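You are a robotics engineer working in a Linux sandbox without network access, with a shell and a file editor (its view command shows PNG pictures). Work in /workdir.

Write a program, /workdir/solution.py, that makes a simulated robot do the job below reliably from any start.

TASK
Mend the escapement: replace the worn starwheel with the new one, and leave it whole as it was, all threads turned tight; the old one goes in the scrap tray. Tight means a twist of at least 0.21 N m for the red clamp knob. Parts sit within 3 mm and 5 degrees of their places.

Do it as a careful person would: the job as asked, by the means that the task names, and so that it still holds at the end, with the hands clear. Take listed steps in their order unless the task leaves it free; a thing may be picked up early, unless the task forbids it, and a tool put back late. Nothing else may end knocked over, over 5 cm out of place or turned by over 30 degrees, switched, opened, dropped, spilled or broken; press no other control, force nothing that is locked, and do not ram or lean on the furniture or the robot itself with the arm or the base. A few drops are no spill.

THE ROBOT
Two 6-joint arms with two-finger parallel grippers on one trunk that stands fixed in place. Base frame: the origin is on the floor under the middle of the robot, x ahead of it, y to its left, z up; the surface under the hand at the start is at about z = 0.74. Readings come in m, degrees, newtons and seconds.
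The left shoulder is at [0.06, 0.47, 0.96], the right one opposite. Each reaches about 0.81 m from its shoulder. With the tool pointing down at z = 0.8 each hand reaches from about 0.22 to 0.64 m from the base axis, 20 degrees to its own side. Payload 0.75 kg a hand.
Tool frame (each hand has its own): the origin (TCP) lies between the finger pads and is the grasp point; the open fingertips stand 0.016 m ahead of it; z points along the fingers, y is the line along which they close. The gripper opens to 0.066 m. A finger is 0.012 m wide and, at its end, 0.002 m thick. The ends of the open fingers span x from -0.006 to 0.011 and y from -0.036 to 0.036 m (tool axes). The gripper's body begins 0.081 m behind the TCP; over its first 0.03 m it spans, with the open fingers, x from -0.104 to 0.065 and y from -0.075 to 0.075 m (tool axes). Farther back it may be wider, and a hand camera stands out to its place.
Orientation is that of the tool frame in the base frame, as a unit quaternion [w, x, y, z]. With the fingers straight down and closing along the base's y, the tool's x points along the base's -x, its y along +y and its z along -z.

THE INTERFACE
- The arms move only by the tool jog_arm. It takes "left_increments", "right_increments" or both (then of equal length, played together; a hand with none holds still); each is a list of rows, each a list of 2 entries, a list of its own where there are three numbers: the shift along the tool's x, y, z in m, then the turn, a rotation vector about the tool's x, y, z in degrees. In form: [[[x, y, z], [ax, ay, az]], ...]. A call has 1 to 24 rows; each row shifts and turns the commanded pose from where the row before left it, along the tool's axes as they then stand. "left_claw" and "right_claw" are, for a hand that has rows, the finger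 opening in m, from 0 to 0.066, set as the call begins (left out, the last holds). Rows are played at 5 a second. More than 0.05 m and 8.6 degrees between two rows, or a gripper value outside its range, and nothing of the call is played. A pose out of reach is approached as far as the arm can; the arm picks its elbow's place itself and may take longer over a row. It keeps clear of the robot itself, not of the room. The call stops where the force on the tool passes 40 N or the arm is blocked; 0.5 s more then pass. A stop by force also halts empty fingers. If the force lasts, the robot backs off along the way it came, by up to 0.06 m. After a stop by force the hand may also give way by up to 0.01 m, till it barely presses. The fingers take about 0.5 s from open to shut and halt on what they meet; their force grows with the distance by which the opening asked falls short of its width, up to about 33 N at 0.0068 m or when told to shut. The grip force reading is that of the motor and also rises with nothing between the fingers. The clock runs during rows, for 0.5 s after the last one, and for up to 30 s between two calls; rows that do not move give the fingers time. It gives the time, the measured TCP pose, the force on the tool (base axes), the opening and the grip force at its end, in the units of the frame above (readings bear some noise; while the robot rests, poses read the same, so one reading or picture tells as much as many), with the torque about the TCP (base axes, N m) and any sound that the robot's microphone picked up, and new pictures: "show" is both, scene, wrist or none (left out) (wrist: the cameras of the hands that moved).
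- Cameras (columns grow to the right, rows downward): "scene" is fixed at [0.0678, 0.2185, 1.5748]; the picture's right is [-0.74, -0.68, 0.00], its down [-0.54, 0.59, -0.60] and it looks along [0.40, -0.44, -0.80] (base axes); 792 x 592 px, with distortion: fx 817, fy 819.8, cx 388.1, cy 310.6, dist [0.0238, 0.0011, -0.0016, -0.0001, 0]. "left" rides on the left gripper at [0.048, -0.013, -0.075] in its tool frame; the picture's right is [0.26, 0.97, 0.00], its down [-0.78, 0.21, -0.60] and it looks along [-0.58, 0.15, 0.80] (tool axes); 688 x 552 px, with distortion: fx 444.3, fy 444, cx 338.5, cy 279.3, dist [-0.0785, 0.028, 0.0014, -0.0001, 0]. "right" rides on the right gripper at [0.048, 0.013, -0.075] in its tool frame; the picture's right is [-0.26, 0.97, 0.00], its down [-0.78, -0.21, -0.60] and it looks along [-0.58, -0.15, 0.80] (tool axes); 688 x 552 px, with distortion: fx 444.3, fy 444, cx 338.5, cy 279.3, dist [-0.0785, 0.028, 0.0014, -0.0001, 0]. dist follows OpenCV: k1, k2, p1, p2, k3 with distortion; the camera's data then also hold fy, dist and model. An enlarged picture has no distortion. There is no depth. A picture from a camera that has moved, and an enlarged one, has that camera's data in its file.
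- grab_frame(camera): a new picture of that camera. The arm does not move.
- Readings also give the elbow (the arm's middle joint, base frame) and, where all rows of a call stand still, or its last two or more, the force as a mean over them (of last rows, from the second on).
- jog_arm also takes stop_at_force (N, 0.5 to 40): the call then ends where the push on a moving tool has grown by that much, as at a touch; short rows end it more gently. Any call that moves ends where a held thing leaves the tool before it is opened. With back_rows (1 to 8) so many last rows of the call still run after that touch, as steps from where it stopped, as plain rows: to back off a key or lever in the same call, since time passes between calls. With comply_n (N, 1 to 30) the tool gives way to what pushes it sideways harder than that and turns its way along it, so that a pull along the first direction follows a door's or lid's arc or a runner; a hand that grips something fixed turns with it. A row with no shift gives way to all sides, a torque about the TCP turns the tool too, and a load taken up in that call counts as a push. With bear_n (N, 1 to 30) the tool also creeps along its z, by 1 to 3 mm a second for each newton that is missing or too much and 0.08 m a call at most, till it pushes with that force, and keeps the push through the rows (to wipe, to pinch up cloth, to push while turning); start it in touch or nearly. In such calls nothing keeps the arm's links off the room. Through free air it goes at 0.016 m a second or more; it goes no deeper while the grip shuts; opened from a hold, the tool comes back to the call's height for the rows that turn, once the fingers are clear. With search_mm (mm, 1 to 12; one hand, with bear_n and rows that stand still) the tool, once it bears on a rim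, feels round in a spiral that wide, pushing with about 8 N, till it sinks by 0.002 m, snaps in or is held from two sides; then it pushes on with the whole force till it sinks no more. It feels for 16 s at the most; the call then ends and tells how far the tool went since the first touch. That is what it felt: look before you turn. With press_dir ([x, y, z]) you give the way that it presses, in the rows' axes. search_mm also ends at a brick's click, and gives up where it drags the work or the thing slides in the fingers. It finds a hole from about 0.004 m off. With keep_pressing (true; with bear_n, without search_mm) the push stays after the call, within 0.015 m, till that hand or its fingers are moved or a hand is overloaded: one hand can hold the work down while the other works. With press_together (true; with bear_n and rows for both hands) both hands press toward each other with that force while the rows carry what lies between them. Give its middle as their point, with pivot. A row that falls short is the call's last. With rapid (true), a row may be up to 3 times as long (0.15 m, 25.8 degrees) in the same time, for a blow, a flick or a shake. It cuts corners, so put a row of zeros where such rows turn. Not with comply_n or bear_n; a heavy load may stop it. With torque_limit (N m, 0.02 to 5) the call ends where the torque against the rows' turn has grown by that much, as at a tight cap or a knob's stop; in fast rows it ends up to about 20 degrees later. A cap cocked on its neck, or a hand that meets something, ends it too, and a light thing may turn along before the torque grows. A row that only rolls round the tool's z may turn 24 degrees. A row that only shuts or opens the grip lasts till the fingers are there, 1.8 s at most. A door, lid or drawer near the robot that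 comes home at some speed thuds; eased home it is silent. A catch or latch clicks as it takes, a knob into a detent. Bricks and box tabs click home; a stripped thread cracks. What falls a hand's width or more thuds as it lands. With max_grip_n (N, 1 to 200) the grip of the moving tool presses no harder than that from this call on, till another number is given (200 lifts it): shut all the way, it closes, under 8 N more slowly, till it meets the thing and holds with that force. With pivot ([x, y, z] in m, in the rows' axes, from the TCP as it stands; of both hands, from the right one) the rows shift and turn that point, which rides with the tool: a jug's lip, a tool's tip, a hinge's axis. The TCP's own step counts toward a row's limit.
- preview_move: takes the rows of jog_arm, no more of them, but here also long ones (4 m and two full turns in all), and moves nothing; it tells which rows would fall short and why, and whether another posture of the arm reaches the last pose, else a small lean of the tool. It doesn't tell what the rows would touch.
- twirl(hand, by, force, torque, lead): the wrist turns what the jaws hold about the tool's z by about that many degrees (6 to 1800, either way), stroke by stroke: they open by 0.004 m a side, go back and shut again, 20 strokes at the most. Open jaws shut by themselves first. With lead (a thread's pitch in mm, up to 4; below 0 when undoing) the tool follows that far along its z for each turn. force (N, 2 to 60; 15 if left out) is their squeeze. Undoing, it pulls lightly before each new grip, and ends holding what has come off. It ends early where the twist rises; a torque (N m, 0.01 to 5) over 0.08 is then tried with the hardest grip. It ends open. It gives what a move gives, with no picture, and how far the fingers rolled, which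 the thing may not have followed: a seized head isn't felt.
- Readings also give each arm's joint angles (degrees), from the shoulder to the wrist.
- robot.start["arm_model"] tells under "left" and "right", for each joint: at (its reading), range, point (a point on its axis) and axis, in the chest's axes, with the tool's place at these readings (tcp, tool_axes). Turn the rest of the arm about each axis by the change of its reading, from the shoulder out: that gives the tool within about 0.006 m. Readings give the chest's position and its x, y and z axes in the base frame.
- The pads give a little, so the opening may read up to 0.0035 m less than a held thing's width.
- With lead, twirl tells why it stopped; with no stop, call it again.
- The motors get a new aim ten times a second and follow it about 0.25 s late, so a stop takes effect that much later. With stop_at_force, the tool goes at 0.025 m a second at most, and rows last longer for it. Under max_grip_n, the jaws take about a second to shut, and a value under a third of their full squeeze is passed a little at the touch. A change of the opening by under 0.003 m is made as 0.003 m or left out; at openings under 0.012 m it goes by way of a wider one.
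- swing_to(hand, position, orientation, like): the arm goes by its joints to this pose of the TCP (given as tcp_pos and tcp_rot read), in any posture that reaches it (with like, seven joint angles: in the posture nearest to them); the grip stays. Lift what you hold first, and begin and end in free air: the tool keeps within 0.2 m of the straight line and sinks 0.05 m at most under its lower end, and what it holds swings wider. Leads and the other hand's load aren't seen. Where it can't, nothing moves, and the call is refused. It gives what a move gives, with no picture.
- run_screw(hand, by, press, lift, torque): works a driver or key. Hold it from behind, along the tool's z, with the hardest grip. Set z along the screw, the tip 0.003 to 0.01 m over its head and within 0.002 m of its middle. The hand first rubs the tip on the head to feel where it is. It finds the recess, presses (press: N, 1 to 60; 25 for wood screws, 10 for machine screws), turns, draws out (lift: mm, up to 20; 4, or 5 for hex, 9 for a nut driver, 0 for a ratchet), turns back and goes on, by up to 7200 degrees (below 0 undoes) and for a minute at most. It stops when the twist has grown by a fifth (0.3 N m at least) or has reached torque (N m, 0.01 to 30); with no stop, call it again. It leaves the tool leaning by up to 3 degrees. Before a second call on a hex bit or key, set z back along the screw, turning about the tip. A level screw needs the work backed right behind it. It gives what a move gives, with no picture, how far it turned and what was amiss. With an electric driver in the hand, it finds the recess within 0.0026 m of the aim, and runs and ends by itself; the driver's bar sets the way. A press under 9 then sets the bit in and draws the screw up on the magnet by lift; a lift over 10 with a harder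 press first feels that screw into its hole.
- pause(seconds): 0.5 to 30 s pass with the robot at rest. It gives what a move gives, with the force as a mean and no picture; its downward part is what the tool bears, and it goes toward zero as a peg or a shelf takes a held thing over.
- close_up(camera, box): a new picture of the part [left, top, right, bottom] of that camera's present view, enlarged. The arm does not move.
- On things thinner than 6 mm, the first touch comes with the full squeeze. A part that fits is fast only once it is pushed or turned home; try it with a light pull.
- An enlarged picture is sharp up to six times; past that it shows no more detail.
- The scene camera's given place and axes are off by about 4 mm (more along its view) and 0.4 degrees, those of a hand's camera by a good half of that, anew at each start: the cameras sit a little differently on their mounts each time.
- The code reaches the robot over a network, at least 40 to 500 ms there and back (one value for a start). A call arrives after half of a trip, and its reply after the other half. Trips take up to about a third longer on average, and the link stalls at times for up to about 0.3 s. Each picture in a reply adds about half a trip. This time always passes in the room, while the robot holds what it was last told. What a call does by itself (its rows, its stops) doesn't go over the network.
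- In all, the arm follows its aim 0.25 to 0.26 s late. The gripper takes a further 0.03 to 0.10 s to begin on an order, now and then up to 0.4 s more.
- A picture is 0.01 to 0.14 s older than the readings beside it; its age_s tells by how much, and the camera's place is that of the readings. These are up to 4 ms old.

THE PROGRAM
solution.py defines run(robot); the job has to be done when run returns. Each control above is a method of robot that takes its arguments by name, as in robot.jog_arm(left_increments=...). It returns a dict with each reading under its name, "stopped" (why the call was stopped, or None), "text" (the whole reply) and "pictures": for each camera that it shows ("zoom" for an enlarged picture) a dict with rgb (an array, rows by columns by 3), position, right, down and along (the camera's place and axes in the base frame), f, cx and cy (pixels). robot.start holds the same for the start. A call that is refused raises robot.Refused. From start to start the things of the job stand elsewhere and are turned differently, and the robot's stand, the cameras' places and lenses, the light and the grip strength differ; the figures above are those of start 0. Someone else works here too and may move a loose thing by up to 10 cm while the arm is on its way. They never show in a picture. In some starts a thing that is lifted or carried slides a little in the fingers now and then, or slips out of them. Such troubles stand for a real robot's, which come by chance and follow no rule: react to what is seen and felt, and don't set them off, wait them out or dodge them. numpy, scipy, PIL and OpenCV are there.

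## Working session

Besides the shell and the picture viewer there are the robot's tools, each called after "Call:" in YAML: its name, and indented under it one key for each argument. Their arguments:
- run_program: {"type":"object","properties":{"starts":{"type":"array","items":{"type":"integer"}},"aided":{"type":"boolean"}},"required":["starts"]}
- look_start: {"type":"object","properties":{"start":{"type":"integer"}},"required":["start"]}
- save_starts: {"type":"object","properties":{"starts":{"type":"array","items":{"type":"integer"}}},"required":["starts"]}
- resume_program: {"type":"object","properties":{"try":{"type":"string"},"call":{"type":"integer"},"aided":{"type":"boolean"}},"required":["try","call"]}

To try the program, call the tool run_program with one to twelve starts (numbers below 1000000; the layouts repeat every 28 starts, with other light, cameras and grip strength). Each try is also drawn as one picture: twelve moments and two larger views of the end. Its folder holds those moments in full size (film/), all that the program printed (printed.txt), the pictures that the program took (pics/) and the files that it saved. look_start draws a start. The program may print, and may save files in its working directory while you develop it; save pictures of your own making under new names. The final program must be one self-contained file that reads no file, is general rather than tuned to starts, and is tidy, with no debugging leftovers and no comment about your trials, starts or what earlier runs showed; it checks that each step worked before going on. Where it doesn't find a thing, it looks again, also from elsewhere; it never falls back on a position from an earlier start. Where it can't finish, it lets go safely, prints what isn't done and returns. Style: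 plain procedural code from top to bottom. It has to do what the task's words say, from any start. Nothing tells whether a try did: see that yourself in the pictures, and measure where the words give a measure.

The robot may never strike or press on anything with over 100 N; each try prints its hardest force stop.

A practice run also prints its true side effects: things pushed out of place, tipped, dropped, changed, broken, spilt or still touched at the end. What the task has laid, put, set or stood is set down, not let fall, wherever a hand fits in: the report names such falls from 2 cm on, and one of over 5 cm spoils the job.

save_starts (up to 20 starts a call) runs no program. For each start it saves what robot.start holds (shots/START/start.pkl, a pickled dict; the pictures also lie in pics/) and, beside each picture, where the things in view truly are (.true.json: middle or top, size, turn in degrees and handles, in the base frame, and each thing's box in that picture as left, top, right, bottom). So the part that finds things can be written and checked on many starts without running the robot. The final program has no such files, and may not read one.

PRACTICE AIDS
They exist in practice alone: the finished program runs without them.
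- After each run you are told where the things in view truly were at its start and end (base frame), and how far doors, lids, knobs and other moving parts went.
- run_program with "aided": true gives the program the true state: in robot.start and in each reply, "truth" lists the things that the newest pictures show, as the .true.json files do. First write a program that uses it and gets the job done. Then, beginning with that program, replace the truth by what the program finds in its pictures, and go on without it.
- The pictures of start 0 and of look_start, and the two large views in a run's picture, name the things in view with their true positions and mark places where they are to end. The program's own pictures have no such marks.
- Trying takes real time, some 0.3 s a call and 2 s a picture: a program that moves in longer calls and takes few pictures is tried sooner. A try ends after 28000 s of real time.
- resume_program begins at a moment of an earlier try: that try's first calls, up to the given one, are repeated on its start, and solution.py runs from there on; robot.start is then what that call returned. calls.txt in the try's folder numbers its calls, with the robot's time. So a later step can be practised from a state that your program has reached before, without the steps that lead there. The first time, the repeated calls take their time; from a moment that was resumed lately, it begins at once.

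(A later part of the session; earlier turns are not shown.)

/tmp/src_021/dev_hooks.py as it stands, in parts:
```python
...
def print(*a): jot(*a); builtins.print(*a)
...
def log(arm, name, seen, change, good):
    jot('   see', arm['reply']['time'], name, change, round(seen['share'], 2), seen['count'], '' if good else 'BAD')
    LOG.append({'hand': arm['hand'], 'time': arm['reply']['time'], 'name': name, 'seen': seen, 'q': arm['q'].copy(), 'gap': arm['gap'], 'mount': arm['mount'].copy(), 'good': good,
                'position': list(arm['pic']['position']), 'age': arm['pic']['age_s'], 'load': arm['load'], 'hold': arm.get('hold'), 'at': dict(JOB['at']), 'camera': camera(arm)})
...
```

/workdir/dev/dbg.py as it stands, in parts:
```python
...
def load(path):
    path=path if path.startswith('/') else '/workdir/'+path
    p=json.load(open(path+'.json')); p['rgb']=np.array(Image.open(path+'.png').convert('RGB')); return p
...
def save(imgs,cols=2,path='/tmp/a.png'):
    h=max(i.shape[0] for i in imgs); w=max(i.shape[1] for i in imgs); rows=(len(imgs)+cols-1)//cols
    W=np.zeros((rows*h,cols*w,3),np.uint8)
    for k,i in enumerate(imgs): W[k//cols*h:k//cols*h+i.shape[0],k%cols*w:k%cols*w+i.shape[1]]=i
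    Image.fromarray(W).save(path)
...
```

```bash
cd /workdir; grep -A45 "red clamp knob is not where" runs/026_start76/notes.txt | grep -v mount | cut -c1-170; cat > dev/ends.py <<'E'
import sys,glob
from PIL import Image
ims=[]
for r in sys.argv[1:]:
    im=Image.open(f'/workdir/runs/{r}/film.png'); ims.append(im.crop((50,600,590,1000)))
W=Image.new('RGB',(540*3,400*((len(ims)+2)//3)))
for k,i in enumerate(ims): W.paste(i,(k%3*540,k//3*400))
W.save('/tmp/a.png')
E
python dev/ends.py 026_start75 026_start76 026_start78 026_start82 026_start83 026_start84
```

```text
Trying again: the red clamp knob is not where it was.
===== setback call 389 housing:442,-38,740,0 scrap:431,-257,740,86 red:331,-40,740,15 worn:434,-255,744,-19 new:442,-38,766,90 yellow:442,-38,774,1
   see 797.3 housing [-2.52 -0.18  0.38 -0.19  0.72 -0.05] 0.85 612 
   see 801.2 housing [ 0.19 -0.29  0.09 -0.02  0.01 -0.03] 0.9 546 
   see 804.9 housing [ 0.52  1.4   0.19  0.08 -0.15  0.13] 0.91 405 
   spot red clamp knob [258.12  12.49 736.87  -3.83 -13.32  86.4 ] 0.538 64
   see 810.2 housing [ 0.73  0.13 -0.08  0.08 -0.05 -0.12] 0.94 305 
   spot red clamp knob [252.33  12.16 737.92  10.84   5.58  28.84] 0.597 71
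   see 817.4 housing [-0.76  0.39 -0.42 -0.01  0.08  0.04] 0.92 618 
   see 822.1 housing [-0.07  0.1   0.37 -0.05 -0.07  0.04] 0.96 581 
   spot red clamp knob [254.52   9.07 739.76   2.57  -0.58  14.5 ] 0.533 64
   see 832.6 housing [ 0.73 -2.41 -1.03 -0.28 -0.43 -0.13] 0.88 398 
   see 837.5 housing [ 0.13  0.   -1.05  0.05  0.15 -0.04] 0.87 622 
   spot red clamp knob [251.79   9.05 733.37  -4.18   8.68  14.58] 0.636 28
   see 844.5 housing [ 0.31  0.47  1.33 -0.04  0.04  0.1 ] 0.88 226 
   spot red clamp knob [252.72  10.85 736.85   5.21   1.21  41.83] 0.42 47
   see 849.7 housing [-1.68 -1.35 -0.94 -0.01  0.04 -0.15] 0.94 587 
   spot red clamp knob [ 709.47 -235.11  731.08    8.09    1.87   41.04] 0.409 54
   spot red clamp knob [258.7    4.18 743.27  -0.42   0.08  14.53] 0.286 36
   spot red clamp knob [ 742.38 -135.83  735.58    0.77   -0.43   20.96] 0.373 50
   see 859.9 housing [-0.05 -1.53 -0.11  0.03  0.07  0.07] 0.86 547 
   spot red clamp knob [244.68  19.06 738.48  49.83  27.71  24.79] 0.917 121
   spot red clamp knob [ 709.39 -236.17  736.56    0.06    0.38   -0.28] 0.0 0
   see 868.8 housing [-0.37  0.81 -0.67  0.06  0.17 -0.03] 0.92 702 
   spot red clamp knob [253.65  12.41 727.86   5.81   5.85  28.16] 0.47 54
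   spot red clamp knob [ 709.09 -215.84  728.95   10.83   11.45   27.97] 0.396 55
   see 877.1 housing [ 0.  0.  0. -0. -0. -0.] 0.0 0 BAD
   see 883.4 housing [ 0.22  1.78 -0.14  0.15  0.12 -0.13] 0.98 72 
   spot red clamp knob [ 711.83 -187.12  730.34  -10.7     8.34    9.74] 0.394 52
   see 891.5 housing [-1.91 -0.84  2.86 -0.33  0.27  0.18] 0.96 727 
```

View /tmp/a.png

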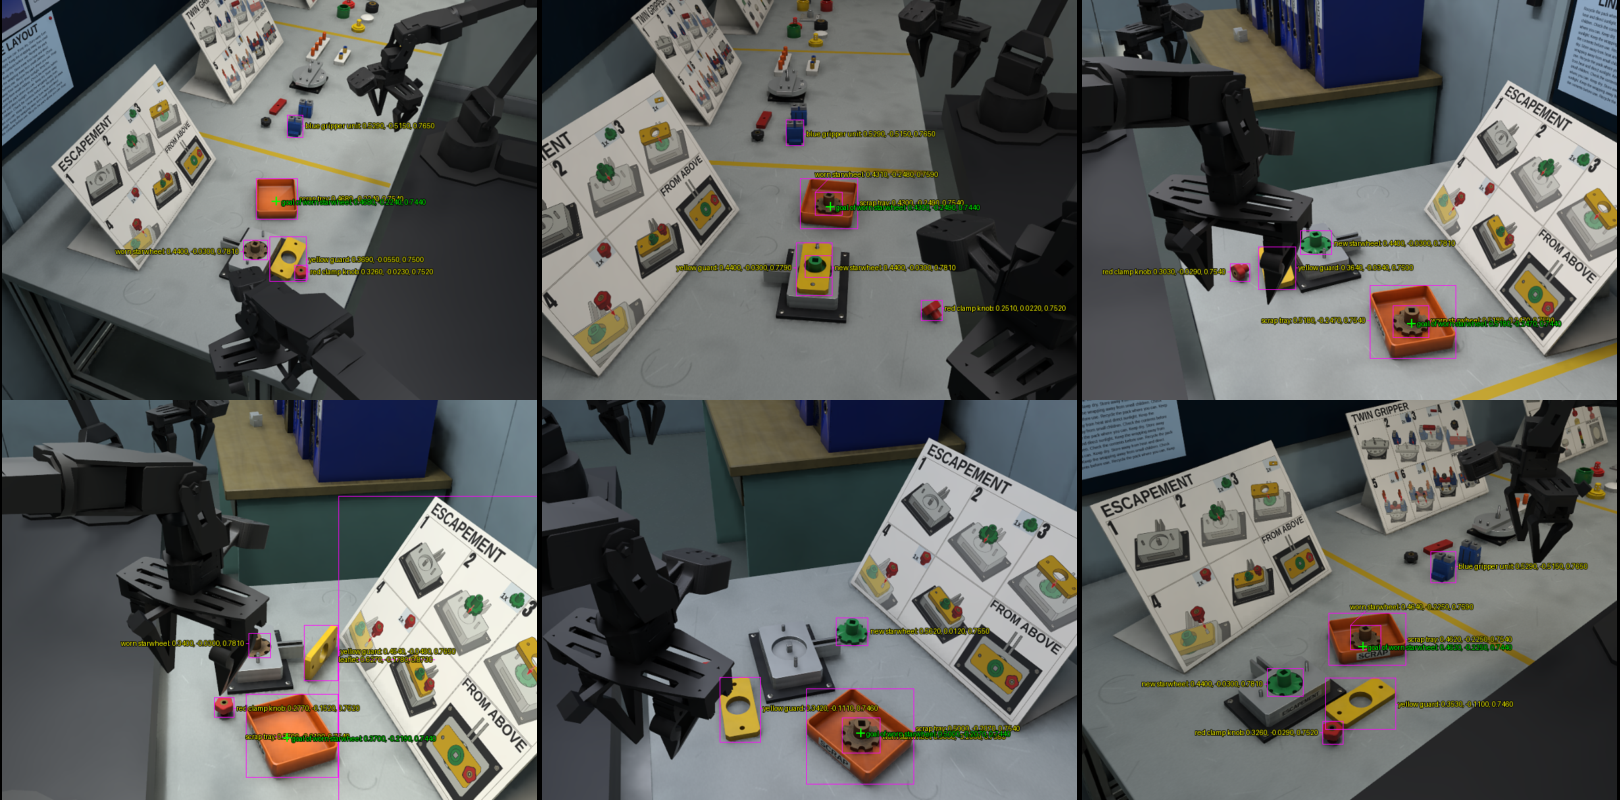

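```bash
cd /workdir; cp -r src /tmp/src_025; python - <<'E'
import pickle
for r,n in (('026_start76','red clamp knob'),('026_start78','red clamp knob'),('026_start75','yellow guard'),('026_start77','yellow guard'),('026_start78','yellow guard'),('026_start82','yellow guard')):
    C=pickle.load(open(f'runs/{r}/log.pkl','rb'))['calls']; last=None; out=[]
    for c in C:
        for t in c['truth'] or []:
            if t['name']==n and not c['load'] and (t['tilt'],)!=last: last=(t['tilt'],); out.append((c['time'],t['centre'],t['tilt']))
    print(r,n,out[-4:])
E
grep -n "opening_for\|holding(\|'hold'\]\[\|\['hold'\]$\|'width'\|grasp_pose\|take_hold\|crowding\|nearest_goal" src/*.py | cut -c1-120
```

```text
026_start76 red clamp knob [(5.6, [0.44, -0.074, 0.797], 0), (179.2, [0.44, -0.074, 0.805], 1), (200.8, [0.33, -0.032, 0.752], 0), (243.9, [0.251, 0.022, 0.752], 61)]
026_start78 red clamp knob [(579.8, [0.304, -0.029, 0.754], 88), (580.9, [0.304, -0.029, 0.754], 90), (706.7, [0.304, -0.029, 0.754], 89), (708.5, [0.303, -0.029, 0.754], 90)]
026_start75 yellow guard [(5.3, [0.44, -0.03, 0.779], 0), (181.8, [0.369, -0.055, 0.75], 11)]
026_start77 yellow guard [(4.6, [0.44, 0.02, 0.779], 0), (355.2, [0.42, 0.124, 0.765], 19), (402.7, [0.372, 0.039, 0.768], 23), (448.3, [0.364, 0.02, 0.75], 9)]
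026_start78 yellow guard [(5.7, [0.44, -0.03, 0.779], 0), (487.9, [0.364, -0.034, 0.75], 9)]
026_start82 yellow guard [(4.9, [0.34, -0.03, 0.779], 0), (198.6, [0.317, 0.062, 0.769], 25), (247.3, [0.271, 0.081, 0.749], 9), (304.6, [0.454, -0.048, 0.765], 90)]
src/e_look.py:9:         'seat': shift(0, 0, 0.026), 'entry': 0.016, 'hold': (0.003, 0.008, 0.018), 'width': 0.022}
src/e_look.py:13:           'seat': shift(0, -0.0441, 0.045), 'entry': 0.0093, 'hold': (0, 0.0047, 0.0188), 'width': 0.0
src/e_look.py:15:            'seat': shift(0, 0, 0.034), 'entry': 0.0203, 'hold': (0.002, 0.0112, 0.0055), 'width': 0.05
src/f_survey.py:22:    return tool(arm) @ arm['hold']
src/g_hands.py:5:def opening_for(name):
src/g_hands.py:6:    return min(OPEN, PARTS[name]['width'] + 0.015)
src/g_hands.py:9:def holding(arm, name):
src/g_hands.py:10:    return abs(arm['gap'] - PARTS[name]['width'] + 0.001) < 0.003 and not arm['slipped']
src/g_hands.py:13:def grasp_pose(name, W, yaw, lean):
src/g_hands.py:14:    x, z, height = PARTS[name]['hold']
src/g_hands.py:19:def crowding(job, name, T):
src/g_hands.py:21:    half = opening_for(name) / 2
src/g_hands.py:41:                T = grasp_pose(name, W, yaw, lean)
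src/g_hands.py:44:                    ways.append({'cost': cost + (2 * crowding(job, name, T) if crowded else 0), 'arm':
src/g_hands.py:54:def take_hold(job, arm, name, yaw, lean):
src/g_hands.py:63:        return grasp_pose(name, W, yaw + wrapped(yaw_of(W) - yaw_of(first)) * (name == GUARD), lean) @
src/g_hands.py:65:    grip(arm, opening_for(name), show='wrist')
src/g_hands.py:85:    if not holding(arm, name):
src/g_hands.py:88:    arm['hold'][1, 3] -= carry(arm['hold'], [0, 0, PARTS[name]['hold'][2]])[1]
src/g_hands.py:104:    if not holding(arm, arm['load']):
src/g_hands.py:123:    grip(arm, opening_for(name))
src/g_hands.py:130:def nearest_goal(arm, goals):
src/h_task.py:11:    grip(arm, opening_for(KNOB))
src/h_task.py:17:    settle(arm, grasp_pose(KNOB, job['at'][KNOB], yaw_of(tool(arm) @ DOWN), 0), 1 * MM)
src/h_task.py:80:            take_hold(job, arm, KNOB, bearing(arm, job['at'][KNOB][:3, 3]), 0)
src/h_task.py:125:    set_down(job, arm, nearest_goal(arm, poses), ON_TABLE)
src/h_task.py:149:    take_hold(job, arm, name, way['yaw'], way['lean'])
src/h_task.py:157:    W = nearest_goal(arm, goals)
src/h_task.py:172:        if arm['load'] and holding(arm, arm['load']):
src/h_task.py:218:    if arm['load'] and holding(arm, arm['load']):
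```

```bash
cd /workdir && ls src dev runs | head -100 && wc -l src/* && cat src/a_geom.py src/b_parts.py
```

```text
dev:
P.pkl
all.py
amb.py
arm0.py
ba.py
brief.py
build.py
dbg.py
digest.py
ed.py
ends.py
fing.pkl
kin0.py
knob.py
lay.py
lib0.py
models.py
mont.py
mount.pkl
plans.py
seatcheck.py
show.py
slides.py
t_drop.py
vis.py

runs:
003_start0
004_start0
005_start0
006_start0
007_start0
008_start0
009_start0
010_start0
011_start0
012_start1
012_start2
012_start3
012_start4
013_start0
013_start10
013_start11
013_start12
013_start13
013_start14
013_start15
013_start5
013_start6
013_start7
013_start8
013_start9
014_start10
014_start14
014_start16
014_start17
014_start18
014_start19
014_start20
014_start21
014_start22
014_start23
014_start5
014_start6
015_start16
016_start16
017_start17
018_start17
019_start17
020_start1
021_start1
021_start14
021_start16
021_start17
021_start19
021_start20
021_start22
021_start24
021_start25
021_start26
021_start27
021_start6
022_start28
022_start29
022_start30
022_start31
022_start32
022_start33
022_start34
022_start35
022_start36
022_start37
022_start38
022_start39
023_start32
023_start40
023_start41
023_start42
023_start43
  129 src/a_geom.py
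   73 src/b_parts.py
  149 src/c_vision.py
  203 src/d_arm.py
   51 src/dev_hooks.py
  153 src/e_look.py
  217 src/f_survey.py
  209 src/g_hands.py
  254 src/h_task.py
 1438 total
from functools import lru_cache
from itertools import chain

import numpy as np
import cv2
from scipy.spatial.transform import Rotation

MM = 0.001
DEG = np.pi / 180

# ---------------------------------------------------------------- poses


def pose_of(pos=(0, 0, 0), rot=np.eye(3)):
    T = np.eye(4)
    T[:3, :3], T[:3, 3] = rot, pos
    return T


def turn(axis, degrees):
    return from_twist(np.eye(6)[3 + 'xyz'.index(axis)] * degrees * DEG)


def shift(x, y, z):
    return pose_of((x, y, z))


def inv(T):
    return pose_of(-T[:3, :3].T @ T[:3, 3], T[:3, :3].T)


def from_twist(v):
    return pose_of(v[:3], cv2.Rodrigues(np.array(v[3:], float))[0])


def to_twist(T):
    return np.r_[T[:3, 3], Rotation.from_matrix(T[:3, :3]).as_rotvec()]


def carry(T, points):
    return np.asarray(points) @ T[:3, :3].T + T[:3, 3]


def spread(millimetres, degrees):
    return np.diag(np.r_[np.array(millimetres) * MM, np.array(degrees) * DEG] ** 2)


def unit(v):
    return v / (np.linalg.norm(v, axis=-1, keepdims=True) + 1e-12)


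def raised(T, by):
    return shift(0, 0, by) @ T


def turned(T, yaws):
    return [T @ turn('z', yaw) for yaw in yaws]


def yaw_of(T):
    return np.arctan2(T[..., 1, 0], T[..., 0, 0]) / DEG


def tilt_of(T):
    return np.arccos(T[..., 2, 2].clip(-1, 1)) / DEG


def wrapped(angle, period=360):
    return (angle + period / 2) % period - period / 2


def level(T, z):
    return shift(T[0, 3], T[1, 3], z) @ turn('z', yaw_of(T))

# ---------------------------------------------------------------- shapes


TONES = np.array([[-1 / 3, -1 / 3, -1 / 3], [1 / 3, 1 / 3, 1 / 3], [0.5, 0.5, -1], [1, -1, 0], [-1, 1, 0], [1, 0, -1]], np.float32)
PLAIN, DARK, LIGHT, YELLOW, RED, GREEN, ORANGE = range(-1, 6)
NEVER, NEAR, ALWAYS = range(3)


def circle(r, x=0.0, y=0.0, n=40):
    a = np.arange(n) * 2 * np.pi / n
    return np.c_[x + r * np.cos(a), y + r * np.sin(a)]


def box(a, b, cut=0.0, x=0.0, y=0.0):
    half = [(a, b - cut), (a - cut, b), (cut - a, b), (-a, b - cut)] if cut else [(a, b), (-a, b)]
    return np.vstack([half, -np.array(half)]) + (x, y)


def rim(outline, z, up, tone, pitch=2.0, crease=NEAR, flare=0.0):
    """Samples along a level outline (mm): point, tangent, the two faces' normals, tone, and whether it shows as a crease."""
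    rows = []
    for a, b in zip(outline, np.roll(outline, -1, 0)):
        t = unit(b - a)
        n = max(1, int(round(np.linalg.norm(b - a) / pitch)))
        for s in (np.arange(n) + 0.5) / n:
            rows.append([*(a + s * (b - a)) * MM, z * MM, *t, 0, 0, 0, up, *unit(np.array([t[1], -t[0], flare])), tone, crease])
    return rows


def walls(low, z0, high, z1):
    """Corners of two like outlines at two heights, and the normals of the walls between them."""
    A, B = np.c_[low, np.full(len(low), z0)] * MM, np.c_[high, np.full(len(high), z1)] * MM
    return A, B, unit(np.cross(unit(np.roll(A, -1, 0) - A), unit(B - A)))


def uprights(low, z0, high, z1, tone, pitch=2.0):
    A, B, N = walls(low, z0, high, z1)
    n = max(1, int(round((z1 - z0) / pitch)))
    return [[*(a + (k + 0.5) / n * (b - a)), *unit(b - a), *n1, *n2, tone, 0]
            for a, b, n1, n2 in zip(A, B, np.roll(N, 1, 0), N) if np.cross(n1, n2)[2] > 0 for k in range(n)]


def prism(outline, z0, z1, tone, pitch=2.0):
    return rim(outline, z1, 1, tone, pitch) + rim(outline, z0, -1, tone, pitch) + uprights(outline, z0, outline, z1, tone, pitch)


def solid(low, z0, z1, high=None):
    """The planes round a convex prism or frustum (mm), for telling what it hides."""
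    A, B, N = walls(low, z0, low if high is None else high, z1)
    return np.vstack([np.c_[N, (N * A).sum(1)], [0, 0, 1, z1 * MM], [0, 0, -1, -z0 * MM]])


def shape(edges, solids):
    return {'edges': np.array(edges, float), 'solids': solids}


def placed(body, T):
    E, R = body['edges'].copy(), T[:3, :3]
    E[:, :3] = carry(T, E[:, :3])
    for k in (3, 6, 9):
        E[:, k:k + 3] = E[:, k:k + 3] @ R.T
    return shape(E, [np.c_[p[:, :3] @ R.T, p[:, 3] + p[:, :3] @ R.T @ T[:3, 3]] for p in body['solids']])


def joined(*bodies):
    return shape(np.vstack([b['edges'] for b in bodies]), [s for b in bodies for s in b['solids']])


@lru_cache
def fingers_shape(gap):
    edges, solids = [], []
    for side in (1, -1):
        def section(x0, x1, y0, y1):
            corners = np.array([(x1, y0), (x1, y1), (x0, y1), (x0, y0)]) + (0, gap / MM / 2)
            return corners if side > 0 else (corners * (1, -1))[::-1]
        tip, root = section(-1.15, 8.9, 0.1, 1.8), section(-17.05, 18.05, 4.4, 21)
        edges += rim(tip, 15.2, 1, DARK, 0.7, NEVER, 0.1) + uprights(root, -30, tip, 15.2, DARK, 1.5)
        solids += [solid(root, -30, 15.2, tip), solid(section(-32, 27, 5, 45), -75, -30, root), solid(section(0, 30, 6, 45), -75, -42)]
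    return shape(edges, solids)


def housing_shape():
    plate, block, shaft = box(55.05, 80.15), box(39.95, 62, 3.9), box(4, 4)
    edges = prism(plate, 0, 7.5, DARK, 3) + rim(block, 34, 1, PLAIN, 3) + uprights(block, 7.5, block, 34, PLAIN, 3)
    edges += rim(circle(28.95, n=60)[::-1], 34, 1, PLAIN, 3) + rim(shaft, 42, 1, PLAIN, 1.6) + uprights(shaft, 34, shaft, 42, PLAIN)
    solids = [solid(plate, 0, 7.5), solid(block, 7.5, 34), solid(shaft, 34, 42)]
    for side, top in ((1, 46.2), (-1, 54.3)):
        rail, peg = box(22.5, 2.33, 0, 62.5, 6.52 * side), circle(3, 0, 44.1 * side, 16)
        edges += rim(rail, 34.1, 1, PLAIN, 3) + uprights(peg, 34, peg, top - 1, PLAIN) + rim(circle(1.95, 0, 44.1 * side, 8), top, 1, PLAIN, flare=1)
        solids += [solid(rail, 18, 34.1), solid(peg[::2], 34, top - 1)]
    return shape(edges, solids)


def guard_shape():
    slab = box(24.95, 56, 4.95)
    edges = prism(slab, 0, 11, YELLOW, 2.5) + rim(circle(18.25)[::-1], 11, 1, YELLOW, 3, ALWAYS)
    for y in (-44.1, 44.1):
        edges += rim(circle(3.7, 0, y, 16)[::-1], 11, 1, YELLOW, 2, ALWAYS)
    return shape(edges, [np.vstack([solid(slab, 0, 11), [*-side, 0, -17.6 * MM]]) for side in circle(1, n=10)])


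def knob_shape():
    a = np.arange(60) * np.pi / 30
    head, stem = (13.85 + 1.08 * np.cos(5 * a))[:, None] * np.c_[np.cos(a), np.sin(a)], circle(8, n=24)
    edges = rim(head, 23.9, 1, RED, 2, NEVER) + rim(head, 13.9, -1, RED) + uprights(head, 13.9, head, 23.9, RED)
    edges += rim(stem, 0, -1, RED) + uprights(stem, 0, stem, 13.9, RED)
    edges += rim(circle(6.2, n=24)[::-1], 25.2, 1, RED, 2, ALWAYS, 5) + rim(circle(3.36, n=16)[::-1], 25.2, 1, LIGHT, 2, ALWAYS, 5)
    return shape(edges, [solid(circle(12.85, n=15), 13.9, 23.9), solid(circle(8, n=12), 0, 13.9)])


def wheel_shape(tone, notch, radius=27.5, pitch=26.5):
    x = (radius ** 2 - notch ** 2 + pitch ** 2) / (2 * pitch)
    a, b = np.arccos(x / radius), np.arccos((x - pitch) / notch)
    s, t = np.linspace(-b, b - 2 * np.pi, 7), np.linspace(a, np.pi / 4 - a, 6)[1:]
    tooth = np.r_[np.c_[pitch + notch * np.cos(s), notch * np.sin(s)], radius * np.c_[np.cos(t), np.sin(t)]]
    teeth, hub = [tooth @ turn('z', 45 * k)[:2, :2].T for k in range(8)], circle(11.1, n=32)
    disc = np.vstack([tooth[:-1] for tooth in teeth])
    edges = rim(disc, 7.55, 1, tone, 5) + rim(disc, 0, -1, tone, 5) + rim(circle(10.83, n=32), 30, 1, PLAIN) + uprights(hub, 7.55, hub, 30, PLAIN)
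    edges += rim(box(5, 5)[::-1], 30, 1, LIGHT, 1.25, ALWAYS, 5)
    solids = [solid(np.r_[[[0, 0]], tooth[[6, 9, 11]]], 0, 7.55) for tooth in teeth]
    return shape(edges, solids + [solid(circle(pitch - notch, n=16), 0, 7.55), solid(hub[::2], 7.55, 30)])


def tray_shape():
    low, top = box(58, 47.9, 4.8), box(59.8, 49.9, 4.8)
    edges = rim(top, 26, 1, ORANGE, 2.5, NEVER) + rim(low, 0, -1, ORANGE, 2.5, NEVER) + uprights(low, 0, top, 26, ORANGE, 2.5)
    return shape(edges, [solid(low, 0, 26, top)])
```

```bash
cd /workdir && cat src/c_vision.py src/d_arm.py
```

```text
# ---------------------------------------------------------------- pictures


NARROW, WIDE = (8, 5, 3, 2, 2), (14, 10, 6, 4, 3, 2, 2)


def project(pic, X):
    x, y = (X[:, :2] / np.maximum(X[:, 2:], 1e-3)).T
    k1, k2, p1, p2, k3 = pic.get('dist', np.zeros(5))
    r2 = np.minimum(x * x + y * y, 2.0)
    g = 1 + r2 * (k1 + r2 * (k2 + r2 * k3))
    u = x * g + 2 * p1 * x * y + p2 * (r2 + 2 * x * x)
    v = y * g + 2 * p2 * x * y + p1 * (r2 + 2 * y * y)
    return np.c_[pic['f'] * u + pic['cx'], pic.get('fy', pic['f']) * v + pic['cy']]


def rays(pic, uv):
    K = np.array([[pic['f'], 0, pic['cx']], [0, pic.get('fy', pic['f']), pic['cy']], [0, 0, 1.0]])
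    xy = cv2.undistortPoints(np.asarray(uv, float).reshape(-1, 1, 2), K, np.asarray(pic.get('dist', np.zeros(5)), float))[:, 0]
    return np.c_[xy, np.ones(len(xy))]


def stated_pose(pic):
    return pose_of(pic['position'], Rotation.from_matrix(np.array([pic['right'], pic['down'], pic['along']]).T).as_matrix())


def hidden(X, body, T, grow):
    """Which points (camera frame) lie behind a body that stands at T, grown by a margin."""
    eye, P = inv(T)[:3, 3], carry(inv(T), X)
    out = np.zeros(len(X), bool)
    for planes in body['solids']:
        room = planes[:, 3] + grow - planes[:, :3] @ eye
        rate = (P - eye) @ planes[:, :3].T
        s = room / np.where(np.abs(rate) < 1e-12, 1e-12, rate)
        out |= np.where(rate < 0, s, 0).max(1).clip(0) < np.where(rate >= 0, s, 1).min(1).clip(None, 1)
    return out


def seen_edges(pic, body, T, others, creases):
    """The body's edge samples that are in view: index, pixel, outward normal, tone, and whether the edge is sure to show."""
    E, R = body['edges'], T[:3, :3]
    X = carry(T, E[:, :3])
    n1, n2 = E[:, 6:9] @ R.T, E[:, 9:12] @ R.T
    f1, f2 = (n1 * X).sum(1) < 0, (n2 * X).sum(1) < 0
    k = np.flatnonzero(((f1 != f2) | (f1 & f2 & (E[:, 13] > 1 - creases))) & (X[:, 2] > 0.02))
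    uv = project(pic, X[k])
    h, w = pic['rgb'].shape[:2]
    k = k[(uv > 3).all(1) & (uv < (w - 4, h - 4)).all(1)]
    k = k[~hidden(X[k], body, T, -0.25 * MM)]
    for other, To, grow in others:
        k = k[~hidden(X[k], other, To, grow)]
    uv = project(pic, X[k])
    t = unit(project(pic, X[k] + 1e-4 * E[k, 3:6] @ R.T) - uv)
    n = np.c_[t[:, 1], -t[:, 0]]
    away = n2[k] + n1[k] * np.where(f1[k] != f2[k], 1, -(n1[k] * n2[k]).sum(1))[:, None]
    n *= np.where(((project(pic, X[k] + 1e-4 * away) - uv) * n).sum(1) < 0, -1, 1)[:, None]
    sure = (f1[k] != f2[k]) | (E[k, 13] == ALWAYS)
    return k, uv, n, np.where(sure, E[k, 12], PLAIN).astype(int), sure


def smooth(pic, sigma):
    if sigma not in pic:
        pic[sigma] = cv2.GaussianBlur(pic['rgb'].astype(np.float32), (0, 0), sigma)
    return pic[sigma]


def find_steps(pic, uv, n, tone, reach):
    """Along each normal, the offset (pixels) and strength of the best step in that edge's tone."""
    s = np.arange(-reach - 1.5, reach + 1.6, 0.5)
    at = (uv[:, None] + s[None, :, None] * n[:, None]).astype(np.float32)
    side = np.c_[n[:, 1], -n[:, 0]][:, None].astype(np.float32)
    strip = sum(cv2.remap(smooth(pic, 0.7), at + d * side, None, cv2.INTER_LINEAR, borderMode=cv2.BORDER_REPLICATE) for d in (-1, 0, 1)) / 3
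    step = strip[:, :-4] - strip[:, 4:]
    g = np.where(tone[:, None] < 0, np.abs(step.mean(2)), (step * TONES[tone][:, None]).sum(2))
    peak = (g[:, 1:-1] >= g[:, :-2]) & (g[:, 1:-1] > g[:, 2:]) & (g[:, 1:-1] > 3)
    s = s[3:-3]
    merit = np.where(peak, np.sqrt(g[:, 1:-1].clip(0)) * np.exp(-0.5 * (s / reach) ** 2), 0)
    j, i = merit.argmax(1), np.arange(len(uv))
    a, b, c = g[i, j], g[i, j + 1], g[i, j + 2]
    return s[j] + 0.25 * ((a - c) / np.minimum(a - 2 * b + c, -1e-6)).clip(-1, 1), np.where(merit[i, j] > 0, b, 0)


def fit(pic, body, T0, doubt, others=(), start=None, reaches=NARROW):
    """Pull a body's pose (camera frame) onto the picture's edges. doubt: the guess's covariance along and about the body's axes.
    Gives the pose, the doubt left, the share of the outline that was found and the number of samples that agree."""
    T, prior = T0 if start is None else start, np.linalg.inv(doubt)
    for reach in reaches:
        k, uv, n, tone, sure = seen_edges(pic, body, T, others, reach <= 3)
        if len(k) < 12:
            return {'pose': T0, 'doubt': doubt, 'share': 0.0, 'count': 0}
        offset, strength = find_steps(pic, uv, n, tone, reach)
        goal, P = uv + offset[:, None] * n, body['edges'][k, :3]
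        for cut in (1.5, 1.0, 0.7, 0.5):
            X = carry(T, P)
            miss = ((goal - project(pic, X)) * n).sum(1)
            g = (np.c_[n, -(n * X[:, :2]).sum(1) / X[:, 2]] * pic['f'] / X[:, 2:]) @ T[:3, :3]
            A = np.c_[g, np.cross(P, g)]
            w = np.minimum(strength / 15, 1) * (1 - np.minimum(np.abs(miss) / (cut * reach + 0.5), 1) ** 2) ** 2 / max(2, reach / 2) ** 2
            known = A.T @ (A * w[:, None]) + prior
            T = T @ from_twist(np.linalg.solve(known, A.T @ (w * miss) - prior @ to_twist(inv(T0) @ T)))
    good = (np.abs(miss) < 1.0) & (strength > 5)
    return {'pose': T, 'doubt': np.linalg.inv(known), 'share': good[sure].sum() / max(1, sure.sum()), 'count': int(good.sum())}


def sweep(pic, body, poses, others, span):
    """Try the body's outline in each pose at all shifts within span pixels; gives the shifted poses, the best first."""
    cell = int(np.clip(span / 12, 1, 3))
    m = int(span / cell) + 1
    img = cv2.resize(smooth(pic, 0.7 * cell), None, fx=1 / cell, fy=1 / cell, interpolation=cv2.INTER_AREA)
    grads = np.stack([cv2.Sobel(img, -1, 1, 0) @ TONES.T, cv2.Sobel(img, -1, 0, 1) @ TONES.T], -1) / 8
    grads = np.pad(grads.transpose(2, 0, 1, 3), ((0, 0), (m, m + 1), (m, m + 1), (0, 0)))
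    found = []
    for T in poses:
        k, uv, n, tone, _ = seen_edges(pic, body, T, others, False)
        score = np.zeros((2 * m + 1, 2 * m + 1))
        for (u, v), normal, t in zip((uv / cell).astype(int), n, tone):
            step = np.tanh(-(grads[max(t, 0), v:v + 2 * m + 1, u:u + 2 * m + 1] @ normal) / 8)
            score += step if t != PLAIN else 0.5 * np.abs(step)
        if len(k):
            move = (np.array(np.unravel_index(score.argmax(), score.shape))[::-1] - m) * cell
            a, b = unit(rays(pic, [uv.mean(0), uv.mean(0) + move]))
            T = from_twist(np.r_[0, 0, 0, np.cross(a, b)]) @ T
        found.append((-score.max() / np.sqrt(len(k) + 1), T))
    return [T for _, T in sorted(found, key=lambda item: item[0])]


def colours(pic):
    """Hue, saturation and brightness, with the picture's greys made neutral and 1 bright."""
    if 'hsv' not in pic:
        greys = smooth(pic, 0.7)[::6, ::6].reshape(-1, 3)
        greys = greys[(greys.min(1) > 0.7 * greys.max(1)) & (greys.max(1) > 70) & (greys.max(1) < 245)]
        white = np.median(greys, 0) if len(greys) > 200 else np.full(3, 130)
        pic['hsv'] = cv2.cvtColor((smooth(pic, 0.7) / white).astype(np.float32), cv2.COLOR_RGB2HSV)
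    return pic['hsv']


def patches(pic, C, hue, z):
    """Where patches of a hue lie if they are at the height z, and their areas (square metres)."""
    h, s, v = cv2.split(colours(pic))
    mask = (((h - hue[0]) % 360 < hue[1] - hue[0]) & (s > hue[2]) & (v > 0.15)).astype(np.uint8)
    mask = cv2.morphologyEx(cv2.morphologyEx(mask, cv2.MORPH_OPEN, np.ones((3, 3))), cv2.MORPH_CLOSE, np.ones((7, 7)))
    _, _, stats, middles = cv2.connectedComponentsWithStats(mask)
    found = []
    for pixels, middle in zip(stats[1:, 4], middles[1:]):
        ray = C[:3, :3] @ rays(pic, middle)[0]
        depth = (z - C[2, 3]) / min(ray[2], -1e-6)
        if pixels > 25 and 0 < depth < 2:
            found.append((C[:3, 3] + depth * ray, pixels * (depth / pic['f']) ** 2))
    return found

# ---------------------------------------------------------------- arms


JOINTS = [0, 1, 3, 4, 5, 6]
DOWN = pose_of(rot=np.diag([-1.0, 1.0, -1.0]))
STILL = [[0, 0, 0], [0, 0, 0]]
OPEN = 0.066
REACH, STAND = 0.61, 0.164
MOUNT_DOUBT = spread([2.3] * 3, [0.23] * 3)


class Setback(Exception):
    """A step went wrong in a way that a fresh look and another try may mend."""


def make_arm(robot, hand):
    start, model = robot.start, robot.start['arm_model'][hand]
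    chest = pose_of(start['chest position'], np.array(start['chest axes']).T)
    arm = {'robot': robot, 'hand': hand, 'side': 1 if hand == 'left' else -1, 'load': None, 'slipped': False, 'parked': False, 'placed': False,
           'at': np.array(model['at'])[JOINTS] * DEG,
           'point': carry(chest, np.array(model['point'])[JOINTS]), 'axis': unit(np.array(model['axis'])[JOINTS] @ chest[:3, :3].T),
           'home': chest @ pose_of(model['tcp'], Rotation.from_matrix(np.array(model['tool_axes']).T).as_matrix()),
           'error': np.zeros(9), 'error_doubt': np.diag(np.r_[np.array([0.8, 1, 1.5, 2.5, 2.5, 2.5]) * DEG, [7 * MM] * 2, 4 * MM] ** 2),
           'band': np.c_[[0, -0.8, 0.4, 0, -0.2, 0], [0.16, 0.85, 0.15, 0.12, 0.08, 0.05]] * DEG,
           'band_doubt': np.array([np.diag([0.5, h]) * DEG ** 2 for h in (0.005, 0.1, 0.01, 0.003, 0.003, 0.001)]),
           'mount_doubt': MOUNT_DOUBT}
    take_reading(arm, start)
    arm['aim'] = forward(arm, arm['q'])[0]
    arm['mount'] = arm['stated_mount'] = inv(arm['aim']) @ stated_pose(arm['pic'])
    return arm


def forward(arm, q):
    T, axes, points = np.eye(4), [], []
    for axis, point, angle in zip(arm['axis'], arm['point'], q - arm['at']):
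        axes.append(T[:3, :3] @ axis)
        points.append(carry(T, point))
        R = cv2.Rodrigues(axis * angle)[0]
        T = T @ pose_of(point - R @ point, R)
    T = T @ arm['home']
    return T, np.vstack([np.cross(axes, T[:3, 3] - np.array(points)).T, np.transpose(axes)])


def way_to(T, goal):
    return np.r_[goal[:3, 3] - T[:3, 3], cv2.Rodrigues(goal[:3, :3] @ T[:3, :3].T)[0][:, 0]]


def tool(arm, q=None):
    """Where the tool truly is: the readings with the errors that the camera has shown."""
    return shift(*arm['error'][6:]) @ forward(arm, (arm['q'] if q is None else q) + arm['error'][:6])[0]


def camera(arm):
    return tool(arm) @ arm['mount']


def joints_for(arm, goal, q):
    """The readings at which the tool truly has a pose. The arm is never quite stretched: the tool leans instead."""
    goal, weight = shift(*-arm['error'][6:]) @ goal, np.array([1, 1, 1, 0.1, 0.1, 0.1])
    low, high = np.array([-999, -999, 19, -999, -999, -999]) * DEG, np.array([999, 68.5, 999, 999, 999, 999]) * DEG
    for _ in range(60):
        T, J = forward(arm, q + arm['error'][:6])
        J, miss = J * weight[:, None], way_to(T, goal) * weight
        for _ in range(2):
            step = np.linalg.solve(J.T @ J + 2e-6 * np.eye(6), J.T @ miss)
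            J = J * ~((q <= low) & (step < 0) | (q >= high) & (step > 0))
        q = (q + step * min(1, 0.3 / (np.abs(step).max() + 1e-12))).clip(low, high)
        if np.abs(step).max() < 2e-5:
            break
    return q


def posture_for(arm, goal):
    q = joints_for(arm, goal, np.r_[arm['q'][:5], 0])
    q[5] = (q[5] + np.pi) % (2 * np.pi) - np.pi
    return q


def take_reading(arm, reply):
    hand = arm['hand']
    q = np.array(reply[hand + '_joint angles'])[JOINTS] * DEG
    T, J = forward(arm, q)
    arm['q'] = q + np.linalg.pinv(J[:3]) @ (reply[hand + '_tcp_pos'] - T[:3, 3])
    arm['gap'], arm['reply'] = reply[hand + '_finger_gap'], reply
    arm['pic'] = dict(reply['pictures'][hand]) if hand in reply.get('pictures', {}) else None


def picture(arm):
    if arm['pic'] is None:
        play(arm, [], still=1, show='wrist')
    return arm['pic']


def play(arm, aims, claw=None, still=0, show='none', **options):
    """Send commanded poses as rows. False if the robot stopped the call."""
    rows, T = [], arm['aim']
    for aim in aims:
        v = to_twist(inv(T) @ aim)
        roll_only = np.abs(v[:5]).max() < 1e-6
        n = int(max(np.linalg.norm(v[:3]) / 0.048, np.linalg.norm(v[3:]) / ((23.9 if roll_only else 8.4) * DEG))) + 1
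        for k in range(n):
            step = to_twist(inv(from_twist(v * k / n)) @ from_twist(v * (k + 1) / n)).round(7)
            rows.append([step[:3].tolist(), (step[3:] / DEG).tolist()])
        T = aim
    rows += [STILL] * still
    if claw is not None:
        options[arm['hand'] + '_claw'] = float(claw)
    for k in range(0, len(rows), 24):
        reply = arm['robot'].jog_arm(**{arm['hand'] + '_increments': rows[k:k + 24]}, show=show if k + 24 >= len(rows) else 'none', **options)
        take_reading(arm, reply)
        arm['dev_aim'] = T if k + 24 >= len(rows) else None  # DEV
        remark(arm)  # DEV
        if reply['stopped'] or 'out of reach' in reply['text']:
            arm['aim'] = forward(arm, arm['q'])[0]
            arm['band_doubt'][:, 0, 0] += DEG ** 2
            if 'left the tool' in str(reply['stopped']):
                arm['slipped'] = True
                raise Setback(f"something slipped out of the {arm['hand']} hand")
            return False
    arm['aim'] = T
    return True


def move(arm, goal, pace=0.03, free=True, wiggle=0, **options):
    """Straight to a true pose. Each joint is ordered past its goal by its friction band, which free moves keep learning.
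    A wiggle (degrees of roll) at the end brings the arm to rest nearer to its order."""
    start, end = tool(arm), posture_for(arm, goal)
    if np.linalg.norm((tool(arm, end) - goal)[:3, 3]) > 0.008:
        raise Setback(f"the {arm['hand']} hand does not reach its goal")
    roll = np.clip(end[5], -172 * DEG, 172 * DEG) - arm['q'][5]
    way = way_to(start, tool(arm, np.r_[end[:5], arm['q'][5]]))
    n = int(max(np.linalg.norm(way[:3]) / pace, np.linalg.norm(way_to(start, goal)[3:]) / (7 * DEG), (abs(roll) - np.linalg.norm(way[3:])) / (7 * DEG))) + 1
    qs = [arm['q']]
    for k in range(1, n + 1):
        qs.append(joints_for(arm, pose_of(start[:3, 3] + way[:3] * k / n, cv2.Rodrigues(way[3:] * k / n)[0] @ start[:3, :3]), qs[-1]))
    qs = np.array(qs)
    qs[:, 5] += np.linspace(0, roll, n + 1)
    sides = np.sign(np.diff(qs, axis=0)) * (np.abs(np.diff(qs, axis=0)) > 0.03 * DEG / n)
    aims = [forward(arm, q)[0] for q in qs[1:] + arm['band'][:, 0] + sides * arm['band'][:, 1]]
    done = play(arm, aims + turned(aims[-1], [wiggle, -wiggle, wiggle, 0] if wiggle else []), **options)
    far = np.linalg.norm(way[:3]) + 0.05 * abs(roll)
    arm['error_doubt'] += np.diag(np.r_[[1.5 * DEG] * 6, [8 * MM] * 3] ** 2) * far ** 2
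    if done and free:
        arm['band_doubt'] += np.diag([(0.015 * DEG) ** 2 + (3 * DEG * far) ** 2, (0.003 * DEG) ** 2 + (0.3 * DEG * far) ** 2])
        for j in np.flatnonzero(sides[-1]):
            h, P = np.array([1, sides[-1, j]]), arm['band_doubt'][j]
            gain = P @ h / (h @ P @ h + ((0.06, 0.15, 0.2, 0.08, 0.12, 0.1)[j] * (1 if wiggle else 2) * DEG + 2 * DEG * far) ** 2)
            arm['band'][j] += gain * (qs[-1, j] - arm['q'][j])
            arm['band_doubt'][j] = P - np.outer(gain, h @ P)
        arm['band'][:, 1] = arm['band'][:, 1].clip(0, 1.6 * DEG)
    return done


def settle(arm, goal, within=1.2 * MM, tries=4, **options):
    for _ in range(tries):
        move(arm, goal, wiggle=1.5, **options)
        miss = way_to(tool(arm), goal)
        note('      miss', miss[:3] / MM, miss[3:] / DEG)  # DEV
        if np.linalg.norm(miss[:3] * (1, 1, 0.4)) < within:
            return True
    return False


def grip(arm, gap, **options):
    play(arm, [], claw=gap, still=3, **options)


def hand_pose(point, yaw, lean=0.0):
    """The tool at a point, its camera looking along yaw, its fingers leaning that way."""
    return shift(*point) @ turn('z', yaw) @ turn('y', -lean) @ DOWN


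def bearing(arm, point):
    d = point - arm['point'][1]
    return np.arctan2(d[..., 1], d[..., 0]) / DEG


def strain(arm, T):
    """How awkward tool poses are for an arm: stretched, twisted, leaning or close to the robot's stand. Infinite if out of reach."""
    tcp = T[..., :3, 3] - arm['error'][6:]
    wrist = tcp - 0.2 * T[..., :3, 2] - arm['point'][1]
    far = np.maximum(np.linalg.norm(wrist, axis=-1), np.linalg.norm(wrist + (0, 0, 0.035), axis=-1))
    room = tcp[..., 0] - np.abs(T[..., 0, :2]) @ (0.046, 0.081) - 0.08 * T[..., 0, 2] - STAND
    twist, tilt = np.abs(wrapped(yaw_of(T @ DOWN) - bearing(arm, tcp))), tilt_of(T @ DOWN)
    cost = twist / 30 + tilt / 8 + ((far - 0.57).clip(0) / 0.01) ** 2 + ((0.025 - room).clip(0) / 0.008) ** 2
    return np.where((far > REACH) | (room < -0.005) | (twist > 150) | (tilt > 52), np.inf, cost)


def roll_of(arm):
    return arm['q'][5] * forward(arm, arm['q'])[1][5, 5] / DEG


def roll(arm, to, pace=23, **options):
    """Turn the last joint alone, counter-clockwise from above as the angle grows."""
    by = to - roll_of(arm)
    arm['error_doubt'][5, 5] += (0.002 * by * DEG) ** 2
    return play(arm, turned(arm['aim'], np.linspace(0, -by, int(abs(by) / pace) + 2)[1:]), **options)


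def relax(arm):
    """Stop pushing: order each joint to where it is."""
    play(arm, [forward(arm, arm['q'] + arm['band'][:, 0])[0]])
```

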